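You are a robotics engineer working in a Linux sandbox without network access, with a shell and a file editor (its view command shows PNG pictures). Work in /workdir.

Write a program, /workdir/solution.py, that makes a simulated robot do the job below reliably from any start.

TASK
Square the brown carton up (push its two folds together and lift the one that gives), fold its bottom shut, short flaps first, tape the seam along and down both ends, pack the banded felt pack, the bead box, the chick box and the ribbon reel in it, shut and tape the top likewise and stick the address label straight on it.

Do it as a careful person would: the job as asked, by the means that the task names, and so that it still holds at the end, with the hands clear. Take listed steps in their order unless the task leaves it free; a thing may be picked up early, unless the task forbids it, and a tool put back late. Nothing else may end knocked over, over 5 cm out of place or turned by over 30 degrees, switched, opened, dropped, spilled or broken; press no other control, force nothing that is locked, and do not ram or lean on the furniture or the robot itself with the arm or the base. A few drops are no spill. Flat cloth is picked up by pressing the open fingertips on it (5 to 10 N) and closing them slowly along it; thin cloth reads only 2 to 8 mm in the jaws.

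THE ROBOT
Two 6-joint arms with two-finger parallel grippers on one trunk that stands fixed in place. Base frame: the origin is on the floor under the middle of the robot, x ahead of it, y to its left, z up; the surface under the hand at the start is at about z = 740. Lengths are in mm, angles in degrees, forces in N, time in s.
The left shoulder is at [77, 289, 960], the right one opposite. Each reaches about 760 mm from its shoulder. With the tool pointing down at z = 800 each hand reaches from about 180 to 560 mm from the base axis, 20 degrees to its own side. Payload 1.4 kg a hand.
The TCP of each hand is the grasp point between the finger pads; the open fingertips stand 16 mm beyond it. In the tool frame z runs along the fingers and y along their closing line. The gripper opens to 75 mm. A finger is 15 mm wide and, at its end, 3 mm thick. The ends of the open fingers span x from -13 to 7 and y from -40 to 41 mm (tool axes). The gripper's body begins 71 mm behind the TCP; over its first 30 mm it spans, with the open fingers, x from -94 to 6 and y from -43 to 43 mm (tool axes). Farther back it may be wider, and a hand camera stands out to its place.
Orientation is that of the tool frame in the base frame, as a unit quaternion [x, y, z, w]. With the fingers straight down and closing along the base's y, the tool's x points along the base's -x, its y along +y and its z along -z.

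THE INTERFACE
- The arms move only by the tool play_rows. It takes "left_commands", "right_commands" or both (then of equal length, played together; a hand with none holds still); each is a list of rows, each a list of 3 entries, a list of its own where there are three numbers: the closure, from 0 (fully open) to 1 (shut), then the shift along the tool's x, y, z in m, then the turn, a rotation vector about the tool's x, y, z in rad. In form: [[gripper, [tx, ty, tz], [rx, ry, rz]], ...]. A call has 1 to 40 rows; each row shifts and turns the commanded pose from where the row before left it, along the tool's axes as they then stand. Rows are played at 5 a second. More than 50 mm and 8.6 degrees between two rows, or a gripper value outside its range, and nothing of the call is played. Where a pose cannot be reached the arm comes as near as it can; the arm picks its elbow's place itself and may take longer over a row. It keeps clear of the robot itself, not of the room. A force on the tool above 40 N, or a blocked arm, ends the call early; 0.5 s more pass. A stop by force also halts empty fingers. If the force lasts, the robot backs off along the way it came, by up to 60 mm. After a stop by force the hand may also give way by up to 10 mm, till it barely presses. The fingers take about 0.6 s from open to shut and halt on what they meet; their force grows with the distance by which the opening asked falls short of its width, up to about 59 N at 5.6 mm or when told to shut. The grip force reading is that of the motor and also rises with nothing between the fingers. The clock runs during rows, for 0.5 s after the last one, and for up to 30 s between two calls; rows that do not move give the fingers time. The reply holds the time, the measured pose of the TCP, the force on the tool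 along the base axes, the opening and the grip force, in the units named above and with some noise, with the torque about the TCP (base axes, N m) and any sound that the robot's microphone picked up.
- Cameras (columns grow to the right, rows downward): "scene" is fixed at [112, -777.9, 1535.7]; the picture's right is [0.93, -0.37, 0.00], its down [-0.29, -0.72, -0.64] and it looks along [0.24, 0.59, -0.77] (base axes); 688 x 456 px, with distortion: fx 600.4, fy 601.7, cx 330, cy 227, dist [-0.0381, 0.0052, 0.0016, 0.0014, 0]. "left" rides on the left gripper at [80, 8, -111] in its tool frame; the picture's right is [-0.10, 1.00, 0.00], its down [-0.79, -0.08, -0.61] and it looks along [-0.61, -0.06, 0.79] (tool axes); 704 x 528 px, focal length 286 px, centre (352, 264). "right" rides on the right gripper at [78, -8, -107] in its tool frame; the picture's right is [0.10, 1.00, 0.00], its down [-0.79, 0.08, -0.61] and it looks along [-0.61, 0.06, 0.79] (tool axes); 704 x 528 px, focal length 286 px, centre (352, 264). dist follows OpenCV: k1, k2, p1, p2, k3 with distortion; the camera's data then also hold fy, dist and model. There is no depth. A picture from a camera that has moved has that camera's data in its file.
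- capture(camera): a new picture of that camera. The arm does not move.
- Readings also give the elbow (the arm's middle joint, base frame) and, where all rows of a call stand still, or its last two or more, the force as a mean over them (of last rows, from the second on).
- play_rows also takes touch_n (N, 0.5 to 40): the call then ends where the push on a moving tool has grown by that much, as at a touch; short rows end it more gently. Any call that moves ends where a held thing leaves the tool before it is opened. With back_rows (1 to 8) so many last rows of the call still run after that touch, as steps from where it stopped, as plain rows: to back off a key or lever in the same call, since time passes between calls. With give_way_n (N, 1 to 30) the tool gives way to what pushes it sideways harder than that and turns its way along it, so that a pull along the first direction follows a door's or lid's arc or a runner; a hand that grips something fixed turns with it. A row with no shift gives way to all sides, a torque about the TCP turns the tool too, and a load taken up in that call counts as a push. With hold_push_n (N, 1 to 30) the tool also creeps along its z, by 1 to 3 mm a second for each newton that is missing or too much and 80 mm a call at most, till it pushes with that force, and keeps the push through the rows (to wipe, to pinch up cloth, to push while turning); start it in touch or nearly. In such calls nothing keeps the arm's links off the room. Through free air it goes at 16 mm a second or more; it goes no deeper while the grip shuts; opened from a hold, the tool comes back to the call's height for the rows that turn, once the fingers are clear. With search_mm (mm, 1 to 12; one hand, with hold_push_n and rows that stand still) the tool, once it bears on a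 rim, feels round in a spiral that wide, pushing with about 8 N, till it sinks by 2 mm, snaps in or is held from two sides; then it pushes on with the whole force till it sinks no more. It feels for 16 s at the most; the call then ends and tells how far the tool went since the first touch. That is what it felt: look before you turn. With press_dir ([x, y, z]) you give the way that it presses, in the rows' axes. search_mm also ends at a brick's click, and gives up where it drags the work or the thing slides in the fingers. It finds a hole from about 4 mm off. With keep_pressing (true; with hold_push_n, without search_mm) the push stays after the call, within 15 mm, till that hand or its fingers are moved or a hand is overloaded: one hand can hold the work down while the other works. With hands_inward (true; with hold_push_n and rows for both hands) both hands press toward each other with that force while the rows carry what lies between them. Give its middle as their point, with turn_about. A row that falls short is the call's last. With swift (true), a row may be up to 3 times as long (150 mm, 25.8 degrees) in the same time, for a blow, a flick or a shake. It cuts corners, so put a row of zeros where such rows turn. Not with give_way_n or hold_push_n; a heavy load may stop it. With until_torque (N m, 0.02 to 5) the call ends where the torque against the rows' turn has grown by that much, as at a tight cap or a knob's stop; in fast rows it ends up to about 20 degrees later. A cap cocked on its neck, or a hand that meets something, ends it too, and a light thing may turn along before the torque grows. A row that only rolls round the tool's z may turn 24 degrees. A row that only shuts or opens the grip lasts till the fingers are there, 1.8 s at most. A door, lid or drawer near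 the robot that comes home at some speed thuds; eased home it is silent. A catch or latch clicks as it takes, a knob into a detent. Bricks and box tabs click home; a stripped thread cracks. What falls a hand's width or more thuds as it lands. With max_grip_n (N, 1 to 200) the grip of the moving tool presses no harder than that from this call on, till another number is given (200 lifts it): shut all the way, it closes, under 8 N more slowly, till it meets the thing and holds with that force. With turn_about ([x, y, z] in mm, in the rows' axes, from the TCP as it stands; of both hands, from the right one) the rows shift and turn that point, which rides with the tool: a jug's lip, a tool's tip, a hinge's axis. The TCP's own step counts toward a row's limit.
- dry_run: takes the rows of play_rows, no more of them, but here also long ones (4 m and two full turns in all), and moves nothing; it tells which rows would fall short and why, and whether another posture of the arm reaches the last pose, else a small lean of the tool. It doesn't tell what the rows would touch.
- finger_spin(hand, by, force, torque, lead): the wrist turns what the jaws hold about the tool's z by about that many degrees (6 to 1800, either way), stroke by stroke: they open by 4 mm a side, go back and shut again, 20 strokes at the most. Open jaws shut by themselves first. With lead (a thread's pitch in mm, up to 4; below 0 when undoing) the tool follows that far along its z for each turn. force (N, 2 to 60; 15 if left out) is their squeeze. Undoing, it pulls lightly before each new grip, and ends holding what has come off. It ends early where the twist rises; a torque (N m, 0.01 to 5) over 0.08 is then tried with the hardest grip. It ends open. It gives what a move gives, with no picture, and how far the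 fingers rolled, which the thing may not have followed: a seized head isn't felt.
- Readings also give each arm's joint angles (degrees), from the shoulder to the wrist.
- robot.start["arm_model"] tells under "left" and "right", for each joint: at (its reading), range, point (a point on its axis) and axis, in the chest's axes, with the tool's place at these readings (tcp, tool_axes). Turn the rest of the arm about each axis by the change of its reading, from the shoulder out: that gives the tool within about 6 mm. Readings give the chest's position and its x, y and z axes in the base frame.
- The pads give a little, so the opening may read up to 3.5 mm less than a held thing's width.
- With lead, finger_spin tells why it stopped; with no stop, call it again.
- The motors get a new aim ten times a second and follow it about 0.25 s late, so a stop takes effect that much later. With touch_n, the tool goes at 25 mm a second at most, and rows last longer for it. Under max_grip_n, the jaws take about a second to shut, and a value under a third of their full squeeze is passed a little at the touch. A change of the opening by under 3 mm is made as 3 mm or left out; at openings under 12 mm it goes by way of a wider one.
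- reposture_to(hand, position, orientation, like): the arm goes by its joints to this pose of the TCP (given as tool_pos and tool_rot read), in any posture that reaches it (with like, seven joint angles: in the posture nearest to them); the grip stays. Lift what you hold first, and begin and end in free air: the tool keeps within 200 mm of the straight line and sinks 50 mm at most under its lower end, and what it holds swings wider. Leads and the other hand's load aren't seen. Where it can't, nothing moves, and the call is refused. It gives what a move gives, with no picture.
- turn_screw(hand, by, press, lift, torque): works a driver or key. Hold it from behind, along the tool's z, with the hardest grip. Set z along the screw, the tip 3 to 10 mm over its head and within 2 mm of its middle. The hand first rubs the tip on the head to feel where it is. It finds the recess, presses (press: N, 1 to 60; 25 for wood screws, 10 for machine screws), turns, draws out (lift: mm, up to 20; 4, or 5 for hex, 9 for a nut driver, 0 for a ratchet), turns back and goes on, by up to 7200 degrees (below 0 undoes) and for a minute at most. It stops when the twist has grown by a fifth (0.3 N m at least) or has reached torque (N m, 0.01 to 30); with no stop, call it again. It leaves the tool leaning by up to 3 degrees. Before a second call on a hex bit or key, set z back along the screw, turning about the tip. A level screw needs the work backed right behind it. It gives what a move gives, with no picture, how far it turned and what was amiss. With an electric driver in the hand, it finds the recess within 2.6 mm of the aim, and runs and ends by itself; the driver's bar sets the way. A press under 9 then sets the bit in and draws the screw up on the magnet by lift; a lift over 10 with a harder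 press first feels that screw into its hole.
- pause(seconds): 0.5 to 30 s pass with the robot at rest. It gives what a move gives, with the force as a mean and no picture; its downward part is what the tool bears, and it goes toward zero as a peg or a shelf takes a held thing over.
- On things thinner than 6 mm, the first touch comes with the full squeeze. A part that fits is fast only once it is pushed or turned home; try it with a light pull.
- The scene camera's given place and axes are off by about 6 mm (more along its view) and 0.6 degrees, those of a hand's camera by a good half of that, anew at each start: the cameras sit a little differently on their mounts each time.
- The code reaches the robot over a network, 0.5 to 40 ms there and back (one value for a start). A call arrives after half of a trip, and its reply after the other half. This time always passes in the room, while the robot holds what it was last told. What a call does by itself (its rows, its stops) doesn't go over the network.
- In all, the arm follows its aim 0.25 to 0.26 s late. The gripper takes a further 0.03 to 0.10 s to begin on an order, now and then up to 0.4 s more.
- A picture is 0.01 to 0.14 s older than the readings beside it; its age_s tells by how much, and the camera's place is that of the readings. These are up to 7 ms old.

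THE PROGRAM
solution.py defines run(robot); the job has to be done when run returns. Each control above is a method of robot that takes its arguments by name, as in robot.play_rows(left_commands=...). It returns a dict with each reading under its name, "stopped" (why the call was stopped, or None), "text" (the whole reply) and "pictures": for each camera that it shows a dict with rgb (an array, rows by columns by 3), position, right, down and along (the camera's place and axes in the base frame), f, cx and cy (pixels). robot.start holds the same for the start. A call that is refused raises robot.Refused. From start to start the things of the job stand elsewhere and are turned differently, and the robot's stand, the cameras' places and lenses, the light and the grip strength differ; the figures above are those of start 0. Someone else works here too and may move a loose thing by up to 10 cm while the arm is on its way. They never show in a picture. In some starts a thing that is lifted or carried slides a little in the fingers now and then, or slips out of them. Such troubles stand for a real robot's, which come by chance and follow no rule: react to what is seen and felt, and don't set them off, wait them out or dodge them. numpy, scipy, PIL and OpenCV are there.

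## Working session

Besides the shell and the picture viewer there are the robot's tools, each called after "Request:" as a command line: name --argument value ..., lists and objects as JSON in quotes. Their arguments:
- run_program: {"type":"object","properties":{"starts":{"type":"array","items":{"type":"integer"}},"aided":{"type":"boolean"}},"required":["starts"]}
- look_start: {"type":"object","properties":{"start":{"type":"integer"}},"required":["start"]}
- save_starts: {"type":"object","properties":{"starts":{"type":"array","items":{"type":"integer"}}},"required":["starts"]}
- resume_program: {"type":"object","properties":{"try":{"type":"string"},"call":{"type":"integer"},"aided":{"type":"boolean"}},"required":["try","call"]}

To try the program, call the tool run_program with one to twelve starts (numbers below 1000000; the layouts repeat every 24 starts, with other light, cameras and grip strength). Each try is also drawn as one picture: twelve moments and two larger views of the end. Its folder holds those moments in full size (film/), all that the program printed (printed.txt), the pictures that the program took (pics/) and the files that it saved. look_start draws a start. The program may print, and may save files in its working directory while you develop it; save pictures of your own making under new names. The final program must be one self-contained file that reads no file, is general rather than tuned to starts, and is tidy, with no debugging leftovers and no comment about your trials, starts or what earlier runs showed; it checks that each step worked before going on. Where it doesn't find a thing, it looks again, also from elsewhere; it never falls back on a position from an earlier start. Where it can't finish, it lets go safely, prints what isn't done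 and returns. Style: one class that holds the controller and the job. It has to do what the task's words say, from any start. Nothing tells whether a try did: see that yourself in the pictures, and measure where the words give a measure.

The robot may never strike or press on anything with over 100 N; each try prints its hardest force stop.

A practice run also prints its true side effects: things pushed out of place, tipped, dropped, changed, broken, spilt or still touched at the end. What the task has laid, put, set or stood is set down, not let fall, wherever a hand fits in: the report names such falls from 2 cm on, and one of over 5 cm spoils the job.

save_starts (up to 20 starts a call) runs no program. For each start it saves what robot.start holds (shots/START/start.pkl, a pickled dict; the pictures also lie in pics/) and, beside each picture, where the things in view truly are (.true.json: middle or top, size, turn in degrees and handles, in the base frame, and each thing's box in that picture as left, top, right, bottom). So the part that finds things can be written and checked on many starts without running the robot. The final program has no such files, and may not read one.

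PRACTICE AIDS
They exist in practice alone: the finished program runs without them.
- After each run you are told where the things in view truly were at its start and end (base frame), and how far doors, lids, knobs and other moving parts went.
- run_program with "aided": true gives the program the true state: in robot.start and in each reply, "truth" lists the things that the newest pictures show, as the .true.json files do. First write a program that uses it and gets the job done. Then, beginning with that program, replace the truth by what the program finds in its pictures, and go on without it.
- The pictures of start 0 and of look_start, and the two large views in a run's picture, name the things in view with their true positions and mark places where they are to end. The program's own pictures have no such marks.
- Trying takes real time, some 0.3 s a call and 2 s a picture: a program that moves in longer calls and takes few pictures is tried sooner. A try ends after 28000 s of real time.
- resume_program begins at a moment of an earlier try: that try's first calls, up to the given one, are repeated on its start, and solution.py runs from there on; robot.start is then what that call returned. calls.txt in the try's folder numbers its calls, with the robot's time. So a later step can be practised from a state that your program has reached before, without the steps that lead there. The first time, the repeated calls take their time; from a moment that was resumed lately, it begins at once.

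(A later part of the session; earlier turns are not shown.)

```bash
cd /workdir; sed -n 160,285p src/35_look.py; grep -n "MATCH\|^WORK\|^LAG\|ATTEMPTS" src/*.py; grep -n "def first_way" -A12 src/*.py; cat ed.py
```

```text
        self.box = self.bends = None
        self.forget("carton")
        self.note("flat carton", self.places["flat carton"])
        return "flat carton"

    def corners(self, name):
        """Points that move with a thing."""
        model = self.model(name)
        return np.array([centre for centre, _, _ in model["shape"](model["guess"])[:4]])

    def overview(self, target, hands=SIDE, slant=1.0):
        """Views of a spot from afar, one from each hand that is free and can get there."""
        sight, tasks = ATTITUDES @ SIGHT, {}
        for hand in hands:
            if not self.held[hand]:
                wish = unit(slant * (0.5 * X - 0.8 * SIDE[hand] * Y) - 1.4 * Z)
                place = target - 340 * sight
                dislike = 40 * (1 - sight @ wish) + ((self.solve(hand, place, ATTITUDES, CAMERA) - PARKED) ** 2).sum(1) / 2500
                task = dict(knots=[dict(place=place, axes=ATTITUDES, dislike=dislike, blocks=self.surroundings())],
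                            point=CAMERA, opening=STROKE)
                way = self.plan(hand, **task)
                tasks.update({hand: task} if way and way["cost"] < 16 else {})
        if not tasks:
            raise NoWay("the hands find no way to look")
        ways = self.plan_both("look", tasks) if len(tasks) == 2 else {
            hand: self.plan_one(hand, "look", **task) for hand, task in tasks.items()}
        self.arrive(ways)
        return [self.view(hand) for hand in ways]

    def glance(self, name, hands):
        """Look at a thing from where the hands are; tells whether it shows near its place."""
        views, model = [self.view(hand) for hand in hands], self.model(name)
        score, arguments = self.best_fit(views, {**model, "spread": np.minimum(model["spread"], 3)}, [0 * Z], SLACK)
        if score < GOOD_MATCH:
            score, arguments = self.best_fit(views, model, [0 * Z], SLACK)
        if name == "carton":
            self.error = dict(self.calibration)
            return score > FAIR_MATCH and np.linalg.norm((arguments - model["guess"])[:3] * vec(1, 1, 1.5)) < 7
        if score > FAIR_MATCH:
            self.note(name, arguments)
        return score > FAIR_MATCH

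    def stays(self, name, hand, q):
        """Whether a thing shows between the open jaws as it should at these joint angles, now that they are about to shut."""
        model, error, (planned, tool) = self.model(name), self.error, self.pose(hand, q)
        score, place = self.best_fit([self.view(hand)], {**model, "spread": vec(8, 8, 3)}, [0 * Z], SLACK)
        (origin, axes), (old_origin, old_axes) = on_table(place), on_table(model["guess"])
        miss = tool.T @ (self.pose(hand)[0] - origin - axes @ old_axes.T @ (planned - old_origin))
        self.error = error
        return score > FAIR_MATCH - 0.1 and np.linalg.norm(miss[:2] / vec(14, 9)) < 1

    def find_opened(self, views, model):
        """Search for the opened carton round its place, and where the most of its colour shows."""
        share = cv2.blur(self.from_above(views, [view.patches("carton") for view in views], HALF_HEIGHT), (41, 41))
        shift = (MAP[np.unravel_index(share.argmax(), share.shape)] - self.box[0]) * (1 - Z)
        return self.best_fit(views, model, SHIFTS + [shift + deg * Z for deg in (0, -30, 30)])

    def spot(self, views, name):
        """Look for a thing in some views, near its place first; tells how well it matches, and its model's arguments."""
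        model = self.model(name)
        score, arguments = self.best_fit(views, model, [0 * Z])
        if score < GOOD_MATCH + 0.1 * (name == "carton"):
            other = self.find_opened(views, model) if name == "carton" else self.find(views, name)
            score, arguments = other if other[0] > score + 0.03 else (score, arguments)
        return score, self.right_way_round(views, arguments) if name == "flat carton" and score > GOOD_MATCH else arguments

    def locate(self, name):
        """Look for a thing from afar, at last from all round, and tell the views that show it.

        The carton may be as it is expected to be, or still as it was last seen.
        """
        target, states = self.corners(name).mean(0), [(self.box, self.bends)]
        if "carton" in name and self.last_seen[1] is not self.bends:
            states.append(self.last_seen)
        for look in (lambda: self.overview(target), lambda: self.overview(target, slant=0.3), self.tour):
            with suppress(Trouble):
                views, found = look(), []
                for state in states:
                    if not found or found[0][0] < SURE_MATCH:
                        found.append((*self.spot(views, self.recall(*state) if "carton" in name else name), state))
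                score, arguments, state = max(found, key=lambda fit: fit[0])
                good = score > (FAIR_MATCH if name in GOODS else GOOD_MATCH - 0.1 * ("carton" not in name))
                if "carton" in name:
                    name = self.recall(*(state if good else states[0]))
                if good:
                    self.adopt(name, arguments)
                    return views
        raise Trouble(f"the {name} can't be found as it should be")

    def on_top(self, views):
        """Maps, one for each view, of how strong the colour of the carton's top is, in steps of 2 mm from its middle."""
        centre, axes = self.box
        grid = np.stack(np.meshgrid(np.arange(-104, 105, 2), np.arange(-74, 75, 2), HALF_HEIGHT + CARD / 2, indexing="ij"), -1)[:, :, 0]
        return np.array([view.sample(view.saturation, view.pixels(centre + grid @ axes.T, self.error[view.hand])) for view in views])

    def tour(self, scatter=0.0):
        """Views of the whole table from both hands."""
        views = []
        for hand in ("right", "left"):
            self.park(OTHER[hand])
            for q in SURVEY[hand] + scatter * self.random.normal(size=np.shape(SURVEY[hand])):
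                if margin(q) > 1 and self.clearance(hand, q, self.surroundings()) > 5:
                    with suppress(Trouble):
                        self.travel({hand: q}, {hand: self.opening[hand] if self.held[hand] else STROKE})
                        views.append(self.view(hand))
        return views

    def survey(self, views):
        """Find all things, and with them the errors of both arms."""
        hints = [fingertip_hint([view for view in views if view.hand == hand]) for hand in SIDE]
        self.own = {hand: silhouette([view for view in views if view.hand == hand]) for hand in SIDE}
        for view in views:
            view.own = self.own[view.hand]
        name = "flat carton"
        place = self.fit(views, {name: rigid_model(name, next(self.search(views, name)))}, UNKNOWN, GATES, hints)[name][0]
        self.calibration, self.corner = self.error, None
        places = {name: self.right_way_round(views, place), **{name: self.find(views, name)[1] for name in ("gun", *GOODS)}}
        bare = self.from_above(views, [np.uint8((view.saturation < 0.12) & (view.value > 0.55)) for view in views], 0) > 0.6
        covered = block_gaps(MAP, [footprint(block) for name, place in places.items() for block in bulk(name, place).values()]) < 0
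        self.corner = table_corner(cv2.morphologyEx(np.uint8(bare | covered), cv2.MORPH_CLOSE, np.ones((15, 15))))
        models = {name: rigid_model(name, place) for name, place in {**places, "feeder": self.find(views, "feeder")[1]}.items()}
        self.calibration = dict.fromkeys(SIDE, np.zeros(15))
        for name, (place, _) in self.fit(views, models, UNKNOWN, GATES[2:], hints).items():
            self.note(name, place)
        self.calibration = self.error
        return {name: self.match(views, model["colour"], model["shape"](self.places[name])) for name, model in models.items()}
src/10_geometry.py:31:ATTEMPTS = 6
src/20_carton.py:14:WORK, TOP_WORK, WORK_AZIMUTH, PACKING = vec(425, -100), vec(445, -100), 141.0, vec(410, -265, 170)
src/20_carton.py:15:LAG = vec(11, -9)  # by so much a carton that hangs from its flap trails the hand
src/28_sight.py:13:FAIR_MATCH, GOOD_MATCH, SURE_MATCH = 0.5, 0.8, 0.93
src/35_look.py:113:            if fits[-1][0] > FAIR_MATCH:
src/35_look.py:193:        if score < GOOD_MATCH:
src/35_look.py:197:            return score > FAIR_MATCH and np.linalg.norm((arguments - model["guess"])[:3] * vec(1, 1, 1.5)) < 7
src/35_look.py:198:        if score > FAIR_MATCH:
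src/35_look.py:200:        return score > FAIR_MATCH
src/35_look.py:209:        return score > FAIR_MATCH - 0.1 and np.linalg.norm(miss[:2] / vec(14, 9)) < 1
src/35_look.py:221:        if score < GOOD_MATCH + 0.1 * (name == "carton"):
src/35_look.py:224:        return score, self.right_way_round(views, arguments) if name == "flat carton" and score > GOOD_MATCH else arguments
src/35_look.py:238:                    if not found or found[0][0] < SURE_MATCH:
src/35_look.py:241:                good = score > (FAIR_MATCH if name in GOODS else GOOD_MATCH - 0.1 * ("carton" not in name))
src/90_job.py:8:        missing = [name for name, score in self.survey(self.tour(5 * self.attempt)).items() if score < FAIR_MATCH - 0.1]
src/90_job.py:46:        for attempt in range(ATTEMPTS):
src/90_job.py:59:            raise Stuck(f"{ATTEMPTS} attempts to {what} have failed")
src/10_geometry.py:114:def first_way(planner, options):
src/10_geometry.py-115-    """What a planner gives for the first option for which it finds a way."""
src/10_geometry.py-116-    for option in options[:-1]:
src/10_geometry.py-117-        with suppress(NoWay):
src/10_geometry.py-118-            return planner(option)
src/10_geometry.py-119-    return planner(options[-1])
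src/10_geometry.py-120-
src/10_geometry.py-121-
src/10_geometry.py-122-def blend(knots, at):
src/10_geometry.py-123-    """Rows on the polygon through the knots, at fractional knot numbers."""
src/10_geometry.py-124-    knots = np.asarray(knots, float)
src/10_geometry.py-125-    low = np.clip(np.floor(at).astype(int), 0, max(len(knots) - 2, 0))
src/10_geometry.py-126-    share = (at - low).reshape(-1, *[1] * (knots.ndim - 1))
def sub(f,*pairs):
    f='/workdir/src/'+[n for n in sorted(__import__('os').listdir('/workdir/src')) if n.startswith(str(f))][0] if isinstance(f,int) else f
    s=open(f).read()
    for a,b in zip(pairs[::2],pairs[1::2]):
        assert a in s,(f,a); s=s.replace(a,b)
    open(f,'w').write(s)
def cut(f,a,b,new):
    f='/workdir/src/'+[n for n in sorted(__import__('os').listdir('/workdir/src')) if n.startswith(str(f))][0] if isinstance(f,int) else f
    s=open(f).read(); i=s.index(a); j=s.index(b,i+1) if b else len(s); open(f,'w').write(s[:i]+new+s[j:])
```

```bash
cd /workdir; python3 - <<'E'
from ed import *
sub(70,'''    def tape_down(self, lane):''','''    def tape_along(self, lane):
        """Roll along the seam. No tape is laid while the roller's middle runs in the gap, so a silent roller edges aside."""
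        for along, tilt in ((-55, -12), (-25, -22), (5, -32), (35, -42), (65, -50), (90, -52)):
            sounds = len(lane["heard"])
            self.roll(lane, along, ON_TOP, tilt, -Z, 8, mm=8)
            if len(lane["heard"]) == sounds:
                lane["shift"][1] = -2 if lane["shift"][1] > 0 else 4
                self.roll(lane, along + 6, ON_TOP, tilt, -Z, 8)

    def tape_down(self, lane):''',
'''        for along, tilt in ((-55, -12), (-25, -22), (5, -32), (35, -42), (65, -50), (90, -52)):
            self.roll(lane, along, ON_TOP, tilt, -Z, 8, mm=8)
        self.arrive(holding)''','''        self.tape_along(lane)
        self.arrive(holding)''')
sub(50,'''        self.bring(self.work, WORK_AZIMUTH + 2)
''','''        self.tidy(self.work_zones(self.work))
        self.bring(self.work, WORK_AZIMUTH + 4)
''','lying(start[0][:2] + 40 * X[:2], azimuth, CROSSWISE)','lying(self.work + vec(40, -10), azimuth, CROSSWISE)',
'''    def veer(self, end):''','''    def swivel(self, place, swing):
        """Turn the standing carton about one end by a push on a long wall near the other, if may be toward a place."""
        centre, axes = self.box

        def push(end):
            arm, out = 110 * end * axes[:, 0], -end * np.sign(swing) * Y
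            self.prod(vec(90 * end, 0, -30) + out * OUTSIDE, out,
                      lambda share: (centre - arm + turn(Z, share * swing) @ arm, turn(Z, share * swing) @ axes))

        first_way(push, sorted((1, -1), key=lambda end: end * swing * axes[:2, 1] @ (centre[:2] - place)))

    def veer(self, end):''')
cut(50,'''            if max(distance / 28''',None,'''            if max(distance / 28, abs(swing) / 10) > (0.4 if self.cramped else 1):
                moves = [partial(self.shift, centre[:2] + share * (place - centre[:2]), share * swing) for share in (1, 0.5)]
                pushes = [partial(self.nudge, place)] * (distance > 28) + [partial(self.swivel, place, swing)] * (abs(swing) > 4)
                with suppress(NoWay):
                    first_way(lambda move: move(), moves + (pushes if distance / 28 > abs(swing) / 10 else pushes[::-1]))
''')
sub(38,'patch((*work, 0), -125, 115, 95)','patch((*work, 0), -125, 115, 105)')
sub(35,'''        for look in (lambda: self.overview(target), lambda: self.overview(target, slant=0.3), self.tour):
''','''        for look, leeway in ((partial(self.overview, target), 0), (partial(self.overview, target, slant=0.3), 0), (self.tour, 0.1)):
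''','''GOOD_MATCH - 0.1 * ("carton" not in name))''','''GOOD_MATCH - (leeway if "carton" in name else 0.1))''')
E
sed -n 1,45p src/10_geometry.py; cat drv_all.py; cat /tmp/m1.py
```

```text
"""Square up a flat carton, tape its bottom, pack it, tape its top and label it.

Lengths are in mm, angles in degrees and forces in N, all in the base frame.
"""
import re
from contextlib import suppress
from itertools import chain

import cv2
import numpy as np
from scipy.spatial.transform import Rotation

X, Y, Z = np.eye(3)
TABLE = 740.0
SIDE = {"left": 1, "right": -1}
OTHER = {"left": "right", "right": "left"}

# The arms: link lengths, joint ranges and joint stiffness (N m per rad).
UPPER_ARM, FOREARM, ELBOW_BEND, WRIST = 264.0, 252.2, 13.76, 73.9
WRIST_TO_TCP = np.array([44.0, 0.0, 166.4])
LOWEST = np.array([-148.0, -88.0, 31.0, -88.0, 2.0, -118.0])
HIGHEST = np.array([173.0, 118.0, 175.0, 88.0, 178.0, 118.0])
STIFFNESS = np.array([80.0, 80.0, 80.0, 10.0, 10.0, 10.0])
FLEX = np.array([(0, 0.75, 0, 0, 0, 0), (0, 0.45, 0.95, 0, 0, 0), (0, 0.14, 0.3, 0.5, 0, 0), (0, 0, 0, 0, -0.45, 0),
                 (0, -0.7, -0.1, 0, 0, 0)])
PARKED = np.array([-20.0, -10.0, 100.0, 60.0, 90.0, 0.0])
BEAM = np.array([50.0, 0.0, 820.0]), np.eye(3), np.array([115.0, 495.0, 55.0])
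STROKE = 75.0
ARMS_APART = 30.0
NO_LOAD = np.zeros((0, 4))
ATTEMPTS = 6

# The hand as balls: a finger in rows of (z, x from, x to, radius), the rest as (x, y, z, radius).
FINGER_ROWS = ((14, -6, 5, 2), (4, -17, 3, 3.5), (-8, -27, 2, 5), (-22, -38, 0, 7), (-37, -56, -3, 10),
               (-56, -81, -6, 13.5))
HAND_BALLS = ([(x, y, -90, 22) for x in (-74, -44, -14) for y in (-25, 25)]
              + [(-44, 0, z, 33) for z in (-120, -145, -166)]
              + [(x, 0, -119, 10) for x in (5, 25, 45, 62)] + [(88, 0, -119, 24)])

# The carton: half the distances between its creases, its card and its flaps.
HALF_LENGTH, HALF_WIDTH, HALF_HEIGHT, SHORT_CREASE = 110.0, 75.0, 48.0, 44.9
CARD, FLAP, FLAP_TORQUE = 3.5, 76.0, 380.0


class Trouble(Exception):
import sys; sys.path.insert(0,'/workdir')
from x3 import *
@guarded
def run(robot):
    g=Dev(robot,None,at=1) if robot else Blind(1); go(g,0,21); inspect(g); go(g,21)
import sys; sys.path.insert(0,'/workdir')
from x3 import *
import dev
for k in map(int,sys.argv[1:]):
    g=Blind(k); L=[]; g.say=lambda *a:L.append(a); acts=[]
    def wrap(n,info):
        f=getattr(g,n)
        def w(*a): 
            r=f(*a); acts.append(info(*a)); return r
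        setattr(g,n,w)
    wrap('move_thing',lambda n,p:n.split()[0]+f0(g.places[n])); wrap('note',lambda n,p:'flat'+f0(p) if n=='flat carton' else '')
    t=time.time()
    try: go(g); r='OK'
    except Exception as e: r='FAIL after step %s: %s %s'%(L[-1][1] if L else None,e,[f.name for f in traceback.extract_tb(e.__traceback__)][2:7])
    print(k,r,'W',g.work,' '.join(a for a in acts if a),'t %.0f cpu %.0f'%(g.reading['t'],time.time()-t))
```

```bash
cd /workdir; python3 - <<'E'
from ed import *
sub(10,'from itertools import chain','from functools import partial\nfrom itertools import chain')
E
export OMP_NUM_THREADS=1; (python3 /tmp/m1.py 5 16 > /tmp/a.txt 2>&1 &) ; python3 /tmp/m1.py 21 22; sleep 5; cat /tmp/a.txt
cat > /tmp/t9.py <<'E'
import sys; sys.path.insert(0,'/workdir')
from x3 import *
g=Blind(16); g.say=lambda *a:None; go(g,0,8)
for az in (120,128,155):
    c,B=g.box; g.expect((vec(420,-95,c[2]),turn(Z,az)),g.bends[1:5],g.bends[5:]); g.cramped=False
    old=g.prod
    def prod(*a): old(*a); print('  prod',f0(a[0]),f0(g.box[0]),f0(arctan(g.box[1][1,0],g.box[1][0,0])))
    g.prod=prod; g.bring(g.work,WORK_AZIMUTH+4); g.prod=old
    print(az,'->',f0(g.box[0]),arctan(g.box[1][1,0],g.box[1][0,0]))
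E
python3 /tmp/t9.py 2>&1 | tail -12
```

```text
21 FAIL after step 14: can't multiply sequence by non-int of type 'numpy.bool' ['achieve', 'fold_short', 'approach_flaps', 'bring'] W [ 445. -100.] flat[396 -183 -85] chick[290 220 -90] flat[370 -140 -90] bead[400 -40 -20] chick[400 -40 5] ribbon[400 -40 -20] t 536 cpu 36
22 FAIL after step 14: can't multiply sequence by non-int of type 'numpy.bool' ['achieve', 'fold_short', 'approach_flaps', 'bring'] W [ 445. -115.] flat[436 -311 -94] felt[335 130 -60] bead[470 130 30] ribbon[575 220 -90] flat[410 -140 -90] bead[400 -40 -20] chick[400 -40 30] ribbon[400 -40 -20] t 599 cpu 38
5 FAIL after step 14: can't multiply sequence by non-int of type 'numpy.bool' ['achieve', 'fold_short', 'approach_flaps', 'bring'] W [ 445. -100.] flat[474 -164 -32] flat[425 -156 -77] flat[410 -140 -96] felt[400 -40 -20] bead[400 -40 -20] chick[400 -40 -20] t 540 cpu 38
Trouble while trying to crease the bottom's short flaps: the hands find no way to crease the short flaps.
16 FAIL after step 4: can't multiply sequence by non-int of type 'numpy.bool' ['achieve', 'crease_short', 'approach_flaps', 'bring'] W [ 425. -130.] flat[493 -270 -20] bead[365 85 30] flat[436 -195 -65] flat[410 -165 -96] t 194 cpu 16
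  File "/workdir/core.py", line 2364, in achieve
    step()
    ~~~~^^
  File "/workdir/core.py", line 1743, in crease_short
    ways = self.approach_flaps("crease the short flaps", knots, wide, touching=False)
  File "/workdir/core.py", line 1708, in approach_flaps
    self.bring(self.work, WORK_AZIMUTH)
    ~~~~~~~~~~^^^^^^^^^^^^^^^^^^^^^^^^^
  File "/workdir/core.py", line 1700, in bring
    pushes = [partial(self.nudge, place)] * (distance > 28) + [partial(self.swivel, place, swing)] * (abs(swing) > 4)
             ~~~~~~~~~~~~~~~~~~~~~~~~~~~~~^~~~~~~~~~~~~~~~~
TypeError: can't multiply sequence by non-int of type 'numpy.bool'
```

```bash
cd /workdir; python3 - <<'E'
from ed import *
cut(50,'''            if max(distance / 28''',None,'''            far, askew = distance / 28, abs(swing) / 10
            if max(far, askew) > (0.4 if self.cramped else 1):
                moves = [partial(self.shift, centre[:2] + share * (place - centre[:2]), share * swing) for share in (1, 0.5)]
                pushes = [partial(self.nudge, place)] * int(far > 1) + [partial(self.swivel, place, swing)] * int(askew > 0.4)
                with suppress(NoWay):
                    first_way(lambda move: move(), moves + (pushes if far > askew else pushes[::-1]))
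''')
E
export OMP_NUM_THREADS=1; (python3 /tmp/m1.py 5 16 > /tmp/a.txt 2>&1 &) ; python3 /tmp/t9.py 2>&1 | tail -12; python3 /tmp/m1.py 22; sleep 15; cat /tmp/a.txt; cat src/60_fold.py
```

```text
Trouble while trying to crease the bottom's short flaps: the hands find no way to crease the short flaps.
  prod [90 -78 -30] [385 -127 867] [145]
  prod [114 0 0] [413 -147 867] [145]
120 -> [413 -147 867] 145.0
  prod [90 -78 -30] [398 -119 867] [145]
  prod [114 0 0] [421 -135 867] [145]
128 -> [421 -135 867] 145.0
  prod [-0 -78 -0] [407 -122 867] [155]
155 -> [407 -122 867] 155.0
22 OK W [ 445. -115.] flat[436 -311 -94] felt[335 130 -60] bead[470 130 30] ribbon[575 220 -90] flat[410 -140 -90] bead[400 -40 -20] chick[400 -40 30] ribbon[400 -40 -20] t 872 cpu 53
5 OK W [ 445. -100.] flat[474 -164 -32] flat[425 -156 -77] flat[410 -140 -96] felt[400 -40 -20] bead[400 -40 -20] chick[400 -40 -20] t 817 cpu 60
Trouble while trying to crease the bottom's short flaps: the hands find no way to crease the short flaps.

    # ------------------------------------------------------------------ folding the flaps

    def approach_flaps(self, what, knots, opening, touching=True):
        """Bring both hands to the start of ways whose knots a function gives for each of them."""
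        self.bring(self.work, WORK_AZIMUTH)
        return self.approach("carton", lambda: self.plan_both(what, {
            hand: dict(knots=knots(hand), point=TIP, opening=opening, touching=touching) for hand in SIDE}))

    def see_flaps(self, upper):
        self.expect(self.box, upper, self.bends[5:], self.bends[0])
        return self.locate("carton")

    def fold_short(self):
        """Both hands hook the short flaps and draw them in against each other, so that the carton stays put.

        A skew carton is pushed near its sharp corners, which squares it as the flaps go in.
        """
        steps = ((-12, 0, 45), (-12, 0, 0), (0, 1, 0), (12, 2, 0), (28, 4, 0), (45, 4.5, 0), (62, 4.5, 0),
                 (80, 4.5, 0), (94, 4.5, 0), (70, 1, 0), (42, 0, 0), (38, 0, 30))

        def knots(hand):
            blocks = self.surroundings("carton") + open_carton(self.box, {"far": -3, "near": -3})
            return [hook_knot(self.box, hand, deg, 55, force, blocks, 30, 0.9 * self.bends[0], rise) for deg, force, rise in steps]

        ways = self.approach_flaps("fold the short flaps", knots, 30)
        self.track(ways, range(1, 9), gain=0.5, most=9)
        self.call("pause", seconds=2)
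        self.follow(ways, range(9, len(steps)), mm=15)
        self.see_flaps((48, 48, 0, 0))

    def crease_short(self):
        """Each hand pinches a short flap far down toward its wall, so that it stays level when it springs back."""
        wide, narrow = 66, 26
        steps = ((-52, 0), (-25, 0.5), (0, 3), (14, 4.5), (26, 4.5), (40, 4.5))

        def knots(hand):
            blocks = self.surroundings("carton") + open_carton(self.box, {"far": 0, "near": 0})[2:]
            return [pinch_knot(self.box, hand, (narrow - CARD) / 2, *step, blocks) for step in steps]

        ways = self.approach_flaps("crease the short flaps", knots, wide, touching=False)
        trim = self.track(ways, range(1, 5))
        trim = self.track(ways, [5, 5], trim, opening=narrow)
        short = max(self.pose(hand, point=TIP)[0][2] - self.pose(hand, way["q"][5], TIP)[0][2] for hand, way in ways.items())
        self.call("pause", seconds=22)
        self.track(ways, [4], trim, opening=wide)
        self.follow(ways, [2, 1, 0], mm=15)
        if short > 15:
            raise Trouble("a short flap didn't go down")
        self.see_flaps((90, 90, 0, 0))

    def fold_long(self):
        """Both hands push the long flaps down, in step lest the carton slide, and hold them till they have taken a set.

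        A flap that has been folded is too weak to push against: then the other is folded alone, with a hand at the wall.
        """
        steps = ((-22, 57), (-6, 57), (5, 57), (13, 57), (21, 57), (30, 56), (40, 55), (50, 55), (62, 54), (75, 53), (88, 50))
        rests = dict(zip(SIDE, self.bends[3:5] * (self.bends[3:5] > 12)))
        down = [(deg, radius, np.clip((deg - min(rests.values())) / 19, 0, 1) * FLAP_TORQUE / radius) for deg, radius in steps]

        def knots(hand):
            name, others = {"left": "far", "right": "near"}[hand], self.surroundings("carton")
            if rests[hand] > rests[OTHER[hand]]:
                blocks = others + open_carton(self.box, {name: 0})
                pushes = [(20, 0), (3, 0), *[(0, force * cos(deg)) for deg, _, force in down[2:]], (5, 0), (15, 0), (25, 0)]
                return [press_knot(*on_flap(self.box, name, 0, -9, off=CARD / 2 + gap), force, blocks) for gap, force in pushes]
            return [fold_knot(self.box, name, deg, radius, force, 0.6 if any(rests.values()) else 0.25,
                              others + open_carton(self.box, dict(zip(FLAPS, (90, 90, max(deg, 0), max(deg, 0))))))
                    for deg, radius, force in down + [(62, 57, 0), (35, 61, 0), (10, 70, 0)]]

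        ways = self.approach_flaps("fold the long flaps", knots, 0)
        self.track(ways, range(8, 11), self.track(ways, range(1, 8), within=4.5))
        self.call("pause", seconds=15)
        self.follow(ways, range(11, 14), mm=15)
        self.see_flaps((90, 90, 47, 47))
```

```bash
cd /workdir; sleep 10; cat /tmp/a.txt; cp drv_all.py solution.py
```

```text
5 OK W [ 445. -100.] flat[474 -164 -32] flat[425 -156 -77] flat[410 -140 -96] felt[400 -40 -20] bead[400 -40 -20] chick[400 -40 -20] t 817 cpu 60
Trouble while trying to crease the bottom's short flaps: the hands find no way to crease the short flaps.
16 OK W [ 445. -100.] flat[493 -270 -20] bead[365 85 30] flat[436 -195 -65] flat[410 -165 -96] felt[400 -40 -20] bead[400 -40 -20] ribbon[400 -40 -20] t 856 cpu 54
```

Request:
run_program --starts '[25,26,27,28,32,34,36,39,42,43,45,46]' --aided true

```text
start 25: the program ran to its end; ended at 1073 s after 591 calls; force stops 0; side effects: none; picture: runs/132_start25/film.png
truly, at the start (base frame, mm): brown carton middle [433.0, -105.0, 742.0], turned -90.0 degrees; banded felt pack middle [288.0, 242.0, 753.0], turned 80.0 degrees; brown carton inside top [391.0, -105.0, 818.0], turned -90.0 degrees; bead box middle [372.0, 131.0, 754.0], turned 160.0 degrees; chick box middle [629.0, 25.0, 757.0], turned 136.0 degrees; ribbon reel middle [415.0, 279.0, 752.0], turned 103.0 degrees; address label middle [588.0, 155.0, 815.0], turned -90.0 degrees; brown carton left bottom flap middle [351.0, -70.0, 748.0], turned to 0.0 degrees (shut 90.0, open 0.0); brown carton front bottom flap middle [347.0, -105.0, 742.0], turned to 0.0 degrees (shut 90.0, open 0.0); brown carton left wall middle [433.0, -70.0, 748.0], turned to 2.0 degrees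 (shut 90.0, open 0.0); brown carton back bottom flap middle [347.0, -255.0, 751.0], turned to 0.0 degrees (shut 90.0, open 0.0); brown carton back wall middle [433.0, -255.0, 751.0], turned to 178.0 degrees (shut 90.0, open 0.0); brown carton right bottom flap middle [351.0, -290.0, 744.0], turned to -0.0 degrees (shut 90.0, open 0.0); brown carton left top flap middle [515.0, -70.0, 748.0], turned to 0.0 degrees (shut 90.0, open 0.0); brown carton front top flap middle [519.0, -105.0, 742.0], turned to 0.0 degrees (shut 90.0, open 0.0); brown carton right wall middle [433.0, -290.0, 744.0], turned to 2.0 degrees (shut 90.0, open 0.0)
truly, at the end (base frame, mm): brown carton middle [379.0, -169.0, 790.0], turned 144.0 degrees; address label middle [407.0, -135.0, 840.0], turned -127.0 degrees; red tape gun middle [464.0, -527.0, 769.0], turned 5.0 degrees; brown carton front top flap middle [402.0, -138.0, 838.0], turned to 90.3 degrees (shut 90.0, open 0.0); brown carton left top flap middle [486.0, -150.0, 834.0], turned to 90.0 degrees (shut 90.0, open 0.0); brown carton left wall middle [516.0, -173.0, 790.0], turned to 91.2 degrees (shut 90.0, open 0.0); brown carton right top flap middle [365.0, -65.0, 833.0], turned to 92.1 degrees (shut 90.0, open 0.0); brown carton back top flap middle [450.0, -77.0, 838.0], turned to 90.2 degrees (shut 90.0, open 0.0)
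truly, parts that move: brown carton left bottom flap turns from 90 (shut) to 0 (open) degrees: 0 at the start, 0 to 149 on the way, 89.7 at the end; brown carton front bottom flap turns from 90 (shut) to 0 (open) degrees: 0 at the start, -1.5 to 90.3 on the way, 90 at the end; brown carton left wall turns from 90 (shut) to 0 (open) degrees: 2 at the start, 2 to 135 on the way, 91.2 at the end; brown carton back bottom flap turns from 90 (shut) to 0 (open) degrees: 0 at the start, -18.3 to 90.3 on the way, 90 at the end; brown carton back wall turns from 90 (shut) to 0 (open) degrees: 178 at the start, 45 to 178 on the way, 88.8 at the end; brown carton right bottom flap turns from 90 (shut) to 0 (open) degrees: -0 at the start, -0 to 148.1 on the way, 89.7 at the end; brown carton left top flap turns from 90 (shut) to 0 (open) degrees: 0 at the start, -9.1 to 147.5 on the way, 90 at the end; brown carton front top flap turns from 90 (shut) to 0 (open) degrees: 0 at the start, 0 to 90.4 on the way, 90.3 at the end

start 26: the program ran to its end; ended at 1250 s after 672 calls; force stops 0; side effects: none; picture: runs/132_start26/film.png
truly, at the start (base frame, mm): brown carton middle [355.0, -129.0, 742.0], turned -76.0 degrees; banded felt pack middle [403.0, 106.0, 753.0], turned -8.0 degrees; brown carton inside top [314.0, -139.0, 818.0], turned -76.0 degrees; bead box middle [389.0, 236.0, 754.0], turned -91.0 degrees; chick box middle [563.0, -53.0, 757.0], turned -10.0 degrees; ribbon reel middle [288.0, 113.0, 752.0], turned 78.0 degrees; address label middle [555.0, 149.0, 815.0], turned -106.0 degrees; brown carton left wall middle [347.0, -95.0, 748.0], turned to 2.0 degrees (shut 90.0, open 0.0); brown carton front bottom flap middle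 [271.0, -150.0, 742.0], turned to 0.0 degrees (shut 90.0, open 0.0); brown carton left bottom flap middle [267.0, -115.0, 748.0], turned to 0.0 degrees (shut 90.0, open 0.0); brown carton back wall middle [391.0, -275.0, 751.0], turned to 178.0 degrees (shut 90.0, open 0.0); brown carton front top flap middle [439.0, -109.0, 742.0], turned to 0.0 degrees (shut 90.0, open 0.0); brown carton back bottom flap middle [307.0, -296.0, 751.0], turned to 0.0 degrees (shut 90.0, open 0.0); brown carton left top flap middle [427.0, -76.0, 748.0], turned to 0.0 degrees (shut 90.0, open 0.0); brown carton back top flap middle [475.0, -254.0, 751.0], turned to 0.0 degrees (shut 90.0, open 0.0); brown carton right wall middle [399.0, -309.0, 744.0], turned to 2.0 degrees (shut 90.0, open 0.0)
truly, at the end (base frame, mm): brown carton middle [376.0, -168.0, 790.0], turned 138.0 degrees; address label middle [406.0, -128.0, 840.0], turned -131.0 degrees; red tape gun middle [477.0, -527.0, 769.0], turned 29.0 degrees; brown carton front top flap middle [402.0, -140.0, 838.0], turned to 90.2 degrees (shut 90.0, open 0.0); brown carton left top flap middle [479.0, -159.0, 834.0], turned to 89.9 degrees (shut 90.0, open 0.0); brown carton left wall middle [508.0, -183.0, 790.0], turned to 87.4 degrees (shut 90.0, open 0.0); brown carton back top flap middle [448.0, -78.0, 838.0], turned to 90.2 degrees (shut 90.0, open 0.0); brown carton right top flap middle [371.0, -59.0, 833.0], turned to 92.1 degrees (shut 90.0, open 0.0); brown carton front bottom flap middle [401.0, -140.0, 742.0], turned to 90.0 degrees (shut 90.0, open 0.0)
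truly, parts that move: brown carton left wall turns from 90 (shut) to 0 (open) degrees: 2 at the start, 2 to 135 on the way, 87.4 at the end; brown carton front bottom flap turns from 90 (shut) to 0 (open) degrees: 0 at the start, -1.6 to 90.3 on the way, 90 at the end; brown carton left bottom flap turns from 90 (shut) to 0 (open) degrees: 0 at the start, 0 to 147.1 on the way, 89.7 at the end; brown carton back wall turns from 90 (shut) to 0 (open) degrees: 178 at the start, 45 to 178 on the way, 92.6 at the end; brown carton front top flap turns from 90 (shut) to 0 (open) degrees: 0 at the start, 0 to 90.4 on the way, 90.2 at the end; brown carton back bottom flap turns from 90 (shut) to 0 (open) degrees: 0 at the start, -19.5 to 90.3 on the way, 90 at the end; brown carton left top flap turns from 90 (shut) to 0 (open) degrees: 0 at the start, -6.3 to 146.3 on the way, 89.9 at the end; brown carton back top flap turns from 90 (shut) to 0 (open) degrees: 0 at the start, 0 to 90.4 on the way, 90.2 at the end

start 27: the program ran to its end; ended at 1217 s after 651 calls; force stops 0; side effects: none; picture: runs/132_start27/film.png
truly, at the start (base frame, mm): banded felt pack middle [374.0, 183.0, 753.0], turned 85.0 degrees; brown carton inside top [409.0, -212.0, 818.0], turned -178.0 degrees; bead box middle [194.0, 177.0, 754.0], turned 4.0 degrees; chick box middle [331.0, -30.0, 757.0], turned 91.0 degrees; ribbon reel middle [252.0, -7.0, 752.0], turned 90.0 degrees; address label middle [488.0, 55.0, 815.0], turned -90.0 degrees; brown carton back wall middle [260.0, -258.0, 751.0], turned to 178.0 degrees (shut 90.0, open 0.0); brown carton back bottom flap middle [258.0, -172.0, 751.0], turned to 0.0 degrees (shut 90.0, open 0.0); brown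 carton back top flap middle [263.0, -344.0, 751.0], turned to 0.0 degrees (shut 90.0, open 0.0); brown carton front bottom flap middle [408.0, -167.0, 742.0], turned to 0.0 degrees (shut 90.0, open 0.0); brown carton right bottom flap middle [223.0, -177.0, 744.0], turned to -0.0 degrees (shut 90.0, open 0.0); brown carton left wall middle [445.0, -253.0, 748.0], turned to 2.0 degrees (shut 90.0, open 0.0); brown carton left bottom flap middle [443.0, -170.0, 748.0], turned to 0.0 degrees (shut 90.0, open 0.0); label feeder middle [514.0, 55.0, 777.0], turned -90.0 degrees; brown carton front top flap middle [413.0, -340.0, 742.0], turned to 0.0 degrees (shut 90.0, open 0.0); brown carton left top flap middle [448.0, -335.0, 748.0], turned to 0.0 degrees (shut 90.0, open 0.0)
truly, at the end (base frame, mm): brown carton middle [397.0, -217.0, 790.0], turned 145.0 degrees; address label middle [426.0, -174.0, 840.0], turned -125.0 degrees; brown carton front top flap middle [419.0, -185.0, 838.0], turned to 90.3 degrees (shut 90.0, open 0.0); brown carton left top flap middle [503.0, -196.0, 834.0], turned to 90.1 degrees (shut 90.0, open 0.0); red tape gun middle [361.0, -620.0, 769.0], turned 5.0 degrees; brown carton right top flap middle [382.0, -113.0, 833.0], turned to 92.0 degrees (shut 90.0, open 0.0); brown carton left wall middle [534.0, -218.0, 790.0], turned to 91.0 degrees (shut 90.0, open 0.0); brown carton back top flap middle [466.0, -124.0, 838.0], turned to 90.0 degrees (shut 90.0, open 0.0); brown carton right wall middle [351.0, -90.0, 790.0], turned to 91.0 degrees (shut 90.0, open 0.0); brown carton back wall middle [488.0, -92.0, 790.0], turned to 89.0 degrees (shut 90.0, open 0.0); leaflet middle [727.0, -320.0, 873.0], turned -90.0 degrees
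truly, parts that move: brown carton back wall turns from 90 (shut) to 0 (open) degrees: 178 at the start, 45 to 178 on the way, 89 at the end; brown carton back bottom flap turns from 90 (shut) to 0 (open) degrees: 0 at the start, -19.8 to 90.2 on the way, 89.9 at the end; brown carton back top flap turns from 90 (shut) to 0 (open) degrees: 0 at the start, 0 to 90.2 on the way, 90 at the end; brown carton front bottom flap turns from 90 (shut) to 0 (open) degrees: 0 at the start, -2 to 90.3 on the way, 89.9 at the end; brown carton right bottom flap turns from 90 (shut) to 0 (open) degrees: -0 at the start, -0 to 147.8 on the way, 89.7 at the end; brown carton left wall turns from 90 (shut) to 0 (open) degrees: 2 at the start, 2 to 135 on the way, 91 at the end; brown carton left bottom flap turns from 90 (shut) to 0 (open) degrees: 0 at the start, 0 to 147.3 on the way, 89.7 at the end; brown carton front top flap turns from 90 (shut) to 0 (open) degrees: 0 at the start, 0 to 90.4 on the way, 90.3 at the end

start 28: the program ran to its end; ended at 1229 s after 669 calls; force stops 0; side effects: none; picture: runs/132_start28/film.png
truly, at the start (base frame, mm): brown carton middle [422.0, -153.0, 742.0], turned -99.0 degrees; banded felt pack middle [489.0, 286.0, 753.0], turned -27.0 degrees; brown carton inside top [380.0, -147.0, 818.0], turned -99.0 degrees; bead box middle [314.0, 62.0, 754.0], turned 156.0 degrees; chick box middle [478.0, 135.0, 757.0], turned -107.0 degrees; ribbon reel middle [326.0, 317.0, 752.0], turned -111.0 degrees; address label middle [611.0, 87.0, 815.0], turned -117.0 degrees; brown carton left bottom flap middle [346.0, -106.0, 748.0], turned to 0.0 degrees (shut 90.0, open 0.0); brown carton front bottom flap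 middle [337.0, -140.0, 742.0], turned to 0.0 degrees (shut 90.0, open 0.0); brown carton left wall middle [427.0, -119.0, 748.0], turned to 2.0 degrees (shut 90.0, open 0.0); brown carton back bottom flap middle [313.0, -288.0, 751.0], turned to 0.0 degrees (shut 90.0, open 0.0); brown carton back wall middle [398.0, -301.0, 751.0], turned to 178.0 degrees (shut 90.0, open 0.0); brown carton left top flap middle [509.0, -132.0, 748.0], turned to 0.0 degrees (shut 90.0, open 0.0); brown carton front top flap middle [507.0, -167.0, 742.0], turned to 0.0 degrees (shut 90.0, open 0.0); brown carton back top flap middle [483.0, -315.0, 751.0], turned to 0.0 degrees (shut 90.0, open 0.0); label feeder middle [634.0, 75.0, 777.0], turned -117.0 degrees
truly, at the end (base frame, mm): brown carton middle [405.0, -154.0, 790.0], turned 136.0 degrees; address label middle [436.0, -120.0, 840.0], turned -134.0 degrees; brown carton front top flap middle [431.0, -127.0, 838.0], turned to 90.2 degrees (shut 90.0, open 0.0); brown carton left top flap middle [509.0, -150.0, 834.0], turned to 89.9 degrees (shut 90.0, open 0.0); red tape gun middle [534.0, -555.0, 769.0], turned 17.0 degrees; brown carton left wall middle [537.0, -176.0, 790.0], turned to 88.4 degrees (shut 90.0, open 0.0); brown carton back top flap middle [482.0, -69.0, 838.0], turned to 90.1 degrees (shut 90.0, open 0.0); brown carton right top flap middle [405.0, -46.0, 833.0], turned to 91.2 degrees (shut 90.0, open 0.0)
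truly, parts that move: brown carton left bottom flap turns from 90 (shut) to 0 (open) degrees: 0 at the start, 0 to 147.7 on the way, 89.7 at the end; brown carton front bottom flap turns from 90 (shut) to 0 (open) degrees: 0 at the start, 0 to 90.3 on the way, 90 at the end; brown carton left wall turns from 90 (shut) to 0 (open) degrees: 2 at the start, 2 to 135 on the way, 88.4 at the end; brown carton back bottom flap turns from 90 (shut) to 0 (open) degrees: 0 at the start, -18.7 to 90.3 on the way, 89.9 at the end; brown carton back wall turns from 90 (shut) to 0 (open) degrees: 178 at the start, 45 to 178 on the way, 91.6 at the end; brown carton left top flap turns from 90 (shut) to 0 (open) degrees: 0 at the start, -14.4 to 150.6 on the way, 89.9 at the end; brown carton front top flap turns from 90 (shut) to 0 (open) degrees: 0 at the start, -0.7 to 90.4 on the way, 90.2 at the end; brown carton back top flap turns from 90 (shut) to 0 (open) degrees: 0 at the start, -1.4 to 90.3 on the way, 90.1 at the end

start 32: the program ran to its end; ended at 1268 s after 692 calls; force stops 0; side effects: none; picture: runs/132_start32/film.png
truly, at the start (base frame, mm): banded felt pack middle [285.0, 208.0, 753.0], turned 165.0 degrees; brown carton inside top [351.0, -241.0, 818.0], turned -116.0 degrees; bead box middle [245.0, 56.0, 754.0], turned -61.0 degrees; chick box middle [441.0, 57.0, 757.0], turned -123.0 degrees; ribbon reel middle [299.0, -43.0, 752.0], turned 27.0 degrees; address label middle [562.0, 138.0, 815.0], turned -115.0 degrees; brown carton front bottom flap middle [312.0, -222.0, 742.0], turned to 0.0 degrees (shut 90.0, open 0.0); brown carton left bottom flap middle [331.0, -192.0, 748.0], turned to 0.0 degrees (shut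 90.0, open 0.0); brown carton back bottom flap middle [245.0, -356.0, 751.0], turned to 0.0 degrees (shut 90.0, open 0.0); brown carton left wall middle [405.0, -229.0, 748.0], turned to 2.0 degrees (shut 90.0, open 0.0); brown carton back wall middle [322.0, -394.0, 751.0], turned to 178.0 degrees (shut 90.0, open 0.0); brown carton left top flap middle [479.0, -265.0, 748.0], turned to 0.0 degrees (shut 90.0, open 0.0); brown carton front top flap middle [466.0, -299.0, 742.0], turned to 0.0 degrees (shut 90.0, open 0.0); brown carton back top flap middle [400.0, -433.0, 751.0], turned to 0.0 degrees (shut 90.0, open 0.0); red tape gun middle [463.0, -586.0, 769.0], turned 8.0 degrees
truly, at the end (base frame, mm): brown carton middle [386.0, -169.0, 790.0], turned 139.0 degrees; address label middle [416.0, -132.0, 840.0], turned -131.0 degrees; brown carton front top flap middle [411.0, -140.0, 838.0], turned to 90.3 degrees (shut 90.0, open 0.0); brown carton left top flap middle [491.0, -158.0, 834.0], turned to 89.9 degrees (shut 90.0, open 0.0); red tape gun middle [457.0, -588.0, 769.0], turned 8.0 degrees; brown carton left wall middle [520.0, -183.0, 790.0], turned to 88.7 degrees (shut 90.0, open 0.0); brown carton back top flap middle [459.0, -80.0, 838.0], turned to 90.1 degrees (shut 90.0, open 0.0); brown carton right top flap middle [380.0, -61.0, 833.0], turned to 92.3 degrees (shut 90.0, open 0.0); brown carton right wall middle [350.0, -37.0, 790.0], turned to 88.7 degrees (shut 90.0, open 0.0)
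truly, parts that move: brown carton front bottom flap turns from 90 (shut) to 0 (open) degrees: 0 at the start, -1.1 to 90.3 on the way, 89.9 at the end; brown carton left bottom flap turns from 90 (shut) to 0 (open) degrees: 0 at the start, 0 to 146.8 on the way, 89.7 at the end; brown carton back bottom flap turns from 90 (shut) to 0 (open) degrees: 0 at the start, -19.2 to 90.3 on the way, 89.9 at the end; brown carton left wall turns from 90 (shut) to 0 (open) degrees: 2 at the start, 2 to 135 on the way, 88.7 at the end; brown carton back wall turns from 90 (shut) to 0 (open) degrees: 178 at the start, 45 to 178 on the way, 91.3 at the end; brown carton left top flap turns from 90 (shut) to 0 (open) degrees: 0 at the start, -11.5 to 147.4 on the way, 89.9 at the end; brown carton front top flap turns from 90 (shut) to 0 (open) degrees: 0 at the start, 0 to 90.4 on the way, 90.3 at the end; brown carton back top flap turns from 90 (shut) to 0 (open) degrees: 0 at the start, -0.4 to 90.4 on the way, 90.1 at the end

start 34: the program ran to its end; ended at 1216 s after 644 calls; force stops 0; side effects: none; picture: runs/132_start34/film.png
truly, at the start (base frame, mm): brown carton middle [374.0, -277.0, 742.0], turned -98.0 degrees; banded felt pack middle [258.0, 103.0, 753.0], turned -178.0 degrees; brown carton inside top [333.0, -271.0, 818.0], turned -98.0 degrees; bead box middle [517.0, -132.0, 754.0], turned 26.0 degrees; chick box middle [393.0, -88.0, 757.0], turned -112.0 degrees; ribbon reel middle [366.0, 30.0, 752.0], turned -42.0 degrees; address label middle [488.0, 5.0, 815.0], turned -90.0 degrees; brown carton left wall middle [379.0, -242.0, 748.0], turned to 2.0 degrees (shut 90.0, open 0.0); brown carton left bottom flap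 middle [297.0, -231.0, 748.0], turned to 0.0 degrees (shut 90.0, open 0.0); brown carton front bottom flap middle [289.0, -265.0, 742.0], turned to 0.0 degrees (shut 90.0, open 0.0); brown carton left top flap middle [461.0, -253.0, 748.0], turned to 0.0 degrees (shut 90.0, open 0.0); brown carton back wall middle [354.0, -425.0, 751.0], turned to 178.0 degrees (shut 90.0, open 0.0); brown carton back bottom flap middle [269.0, -414.0, 751.0], turned to 0.0 degrees (shut 90.0, open 0.0); brown carton front top flap middle [460.0, -288.0, 742.0], turned to 0.0 degrees (shut 90.0, open 0.0); brown carton back top flap middle [440.0, -437.0, 751.0], turned to 0.0 degrees (shut 90.0, open 0.0); label feeder middle [514.0, 5.0, 777.0], turned -90.0 degrees
truly, at the end (base frame, mm): brown carton middle [373.0, -211.0, 790.0], turned 141.0 degrees; address label middle [409.0, -175.0, 841.0], turned -131.0 degrees; brown carton front top flap middle [397.0, -182.0, 838.0], turned to 90.2 degrees (shut 90.0, open 0.0); brown carton left top flap middle [478.0, -198.0, 834.0], turned to 89.9 degrees (shut 90.0, open 0.0); brown carton left wall middle [508.0, -222.0, 790.0], turned to 89.2 degrees (shut 90.0, open 0.0); brown carton back top flap middle [445.0, -121.0, 838.0], turned to 90.1 degrees (shut 90.0, open 0.0); brown carton right top flap middle [364.0, -104.0, 834.0], turned to 90.2 degrees (shut 90.0, open 0.0); red tape gun middle [362.0, -685.0, 769.0], turned 7.0 degrees; brown carton right wall middle [335.0, -80.0, 790.0], turned to 89.2 degrees (shut 90.0, open 0.0); brown carton back wall middle [469.0, -91.0, 790.0], turned to 90.8 degrees (shut 90.0, open 0.0); leaflet middle [727.0, -370.0, 873.0], turned -90.0 degrees
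truly, parts that move: brown carton left wall turns from 90 (shut) to 0 (open) degrees: 2 at the start, 2 to 135 on the way, 89.2 at the end; brown carton left bottom flap turns from 90 (shut) to 0 (open) degrees: 0 at the start, -1.7 to 151 on the way, 89.7 at the end; brown carton front bottom flap turns from 90 (shut) to 0 (open) degrees: 0 at the start, -1.5 to 90.5 on the way, 89.9 at the end; brown carton left top flap turns from 90 (shut) to 0 (open) degrees: 0 at the start, -10.8 to 146.7 on the way, 89.9 at the end; brown carton back wall turns from 90 (shut) to 0 (open) degrees: 178 at the start, 45 to 178 on the way, 90.8 at the end; brown carton back bottom flap turns from 90 (shut) to 0 (open) degrees: 0 at the start, -16.7 to 90.5 on the way, 89.9 at the end; brown carton front top flap turns from 90 (shut) to 0 (open) degrees: 0 at the start, -0.7 to 90.3 on the way, 90.2 at the end; brown carton back top flap turns from 90 (shut) to 0 (open) degrees: 0 at the start, 0 to 90.3 on the way, 90.1 at the end

start 36: the program ran to its end; ended at 932 s after 554 calls; force stops 0; side effects: none; picture: runs/132_start36/film.png
truly, at the start (base frame, mm): banded felt pack middle [359.0, 135.0, 753.0], turned -78.0 degrees; brown carton inside top [393.0, -225.0, 818.0], turned -99.0 degrees; bead box middle [245.0, -118.0, 754.0], turned 112.0 degrees; chick box middle [207.0, 32.0, 757.0], turned 64.0 degrees; ribbon reel middle [374.0, -50.0, 752.0], turned 134.0 degrees; address label middle [467.0, 25.0, 815.0], turned -89.0 degrees; label feeder middle [493.0, 25.0, 777.0], turned -89.0 degrees; brown carton back bottom flap middle [325.0, -366.0, 751.0], turned to 0.0 degrees (shut 90.0, open 0.0); brown carton front bottom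 flap middle [349.0, -218.0, 742.0], turned to 0.0 degrees (shut 90.0, open 0.0); brown carton left bottom flap middle [358.0, -184.0, 748.0], turned to 0.0 degrees (shut 90.0, open 0.0); brown carton right bottom flap middle [323.0, -401.0, 744.0], turned to -0.0 degrees (shut 90.0, open 0.0); brown carton back wall middle [410.0, -380.0, 751.0], turned to 178.0 degrees (shut 90.0, open 0.0); brown carton left wall middle [440.0, -197.0, 748.0], turned to 2.0 degrees (shut 90.0, open 0.0); brown carton right wall middle [405.0, -414.0, 744.0], turned to 2.0 degrees (shut 90.0, open 0.0); brown carton back top flap middle [495.0, -393.0, 751.0], turned to 0.0 degrees (shut 90.0, open 0.0); brown carton front top flap middle [519.0, -245.0, 742.0], turned to 0.0 degrees (shut 90.0, open 0.0)
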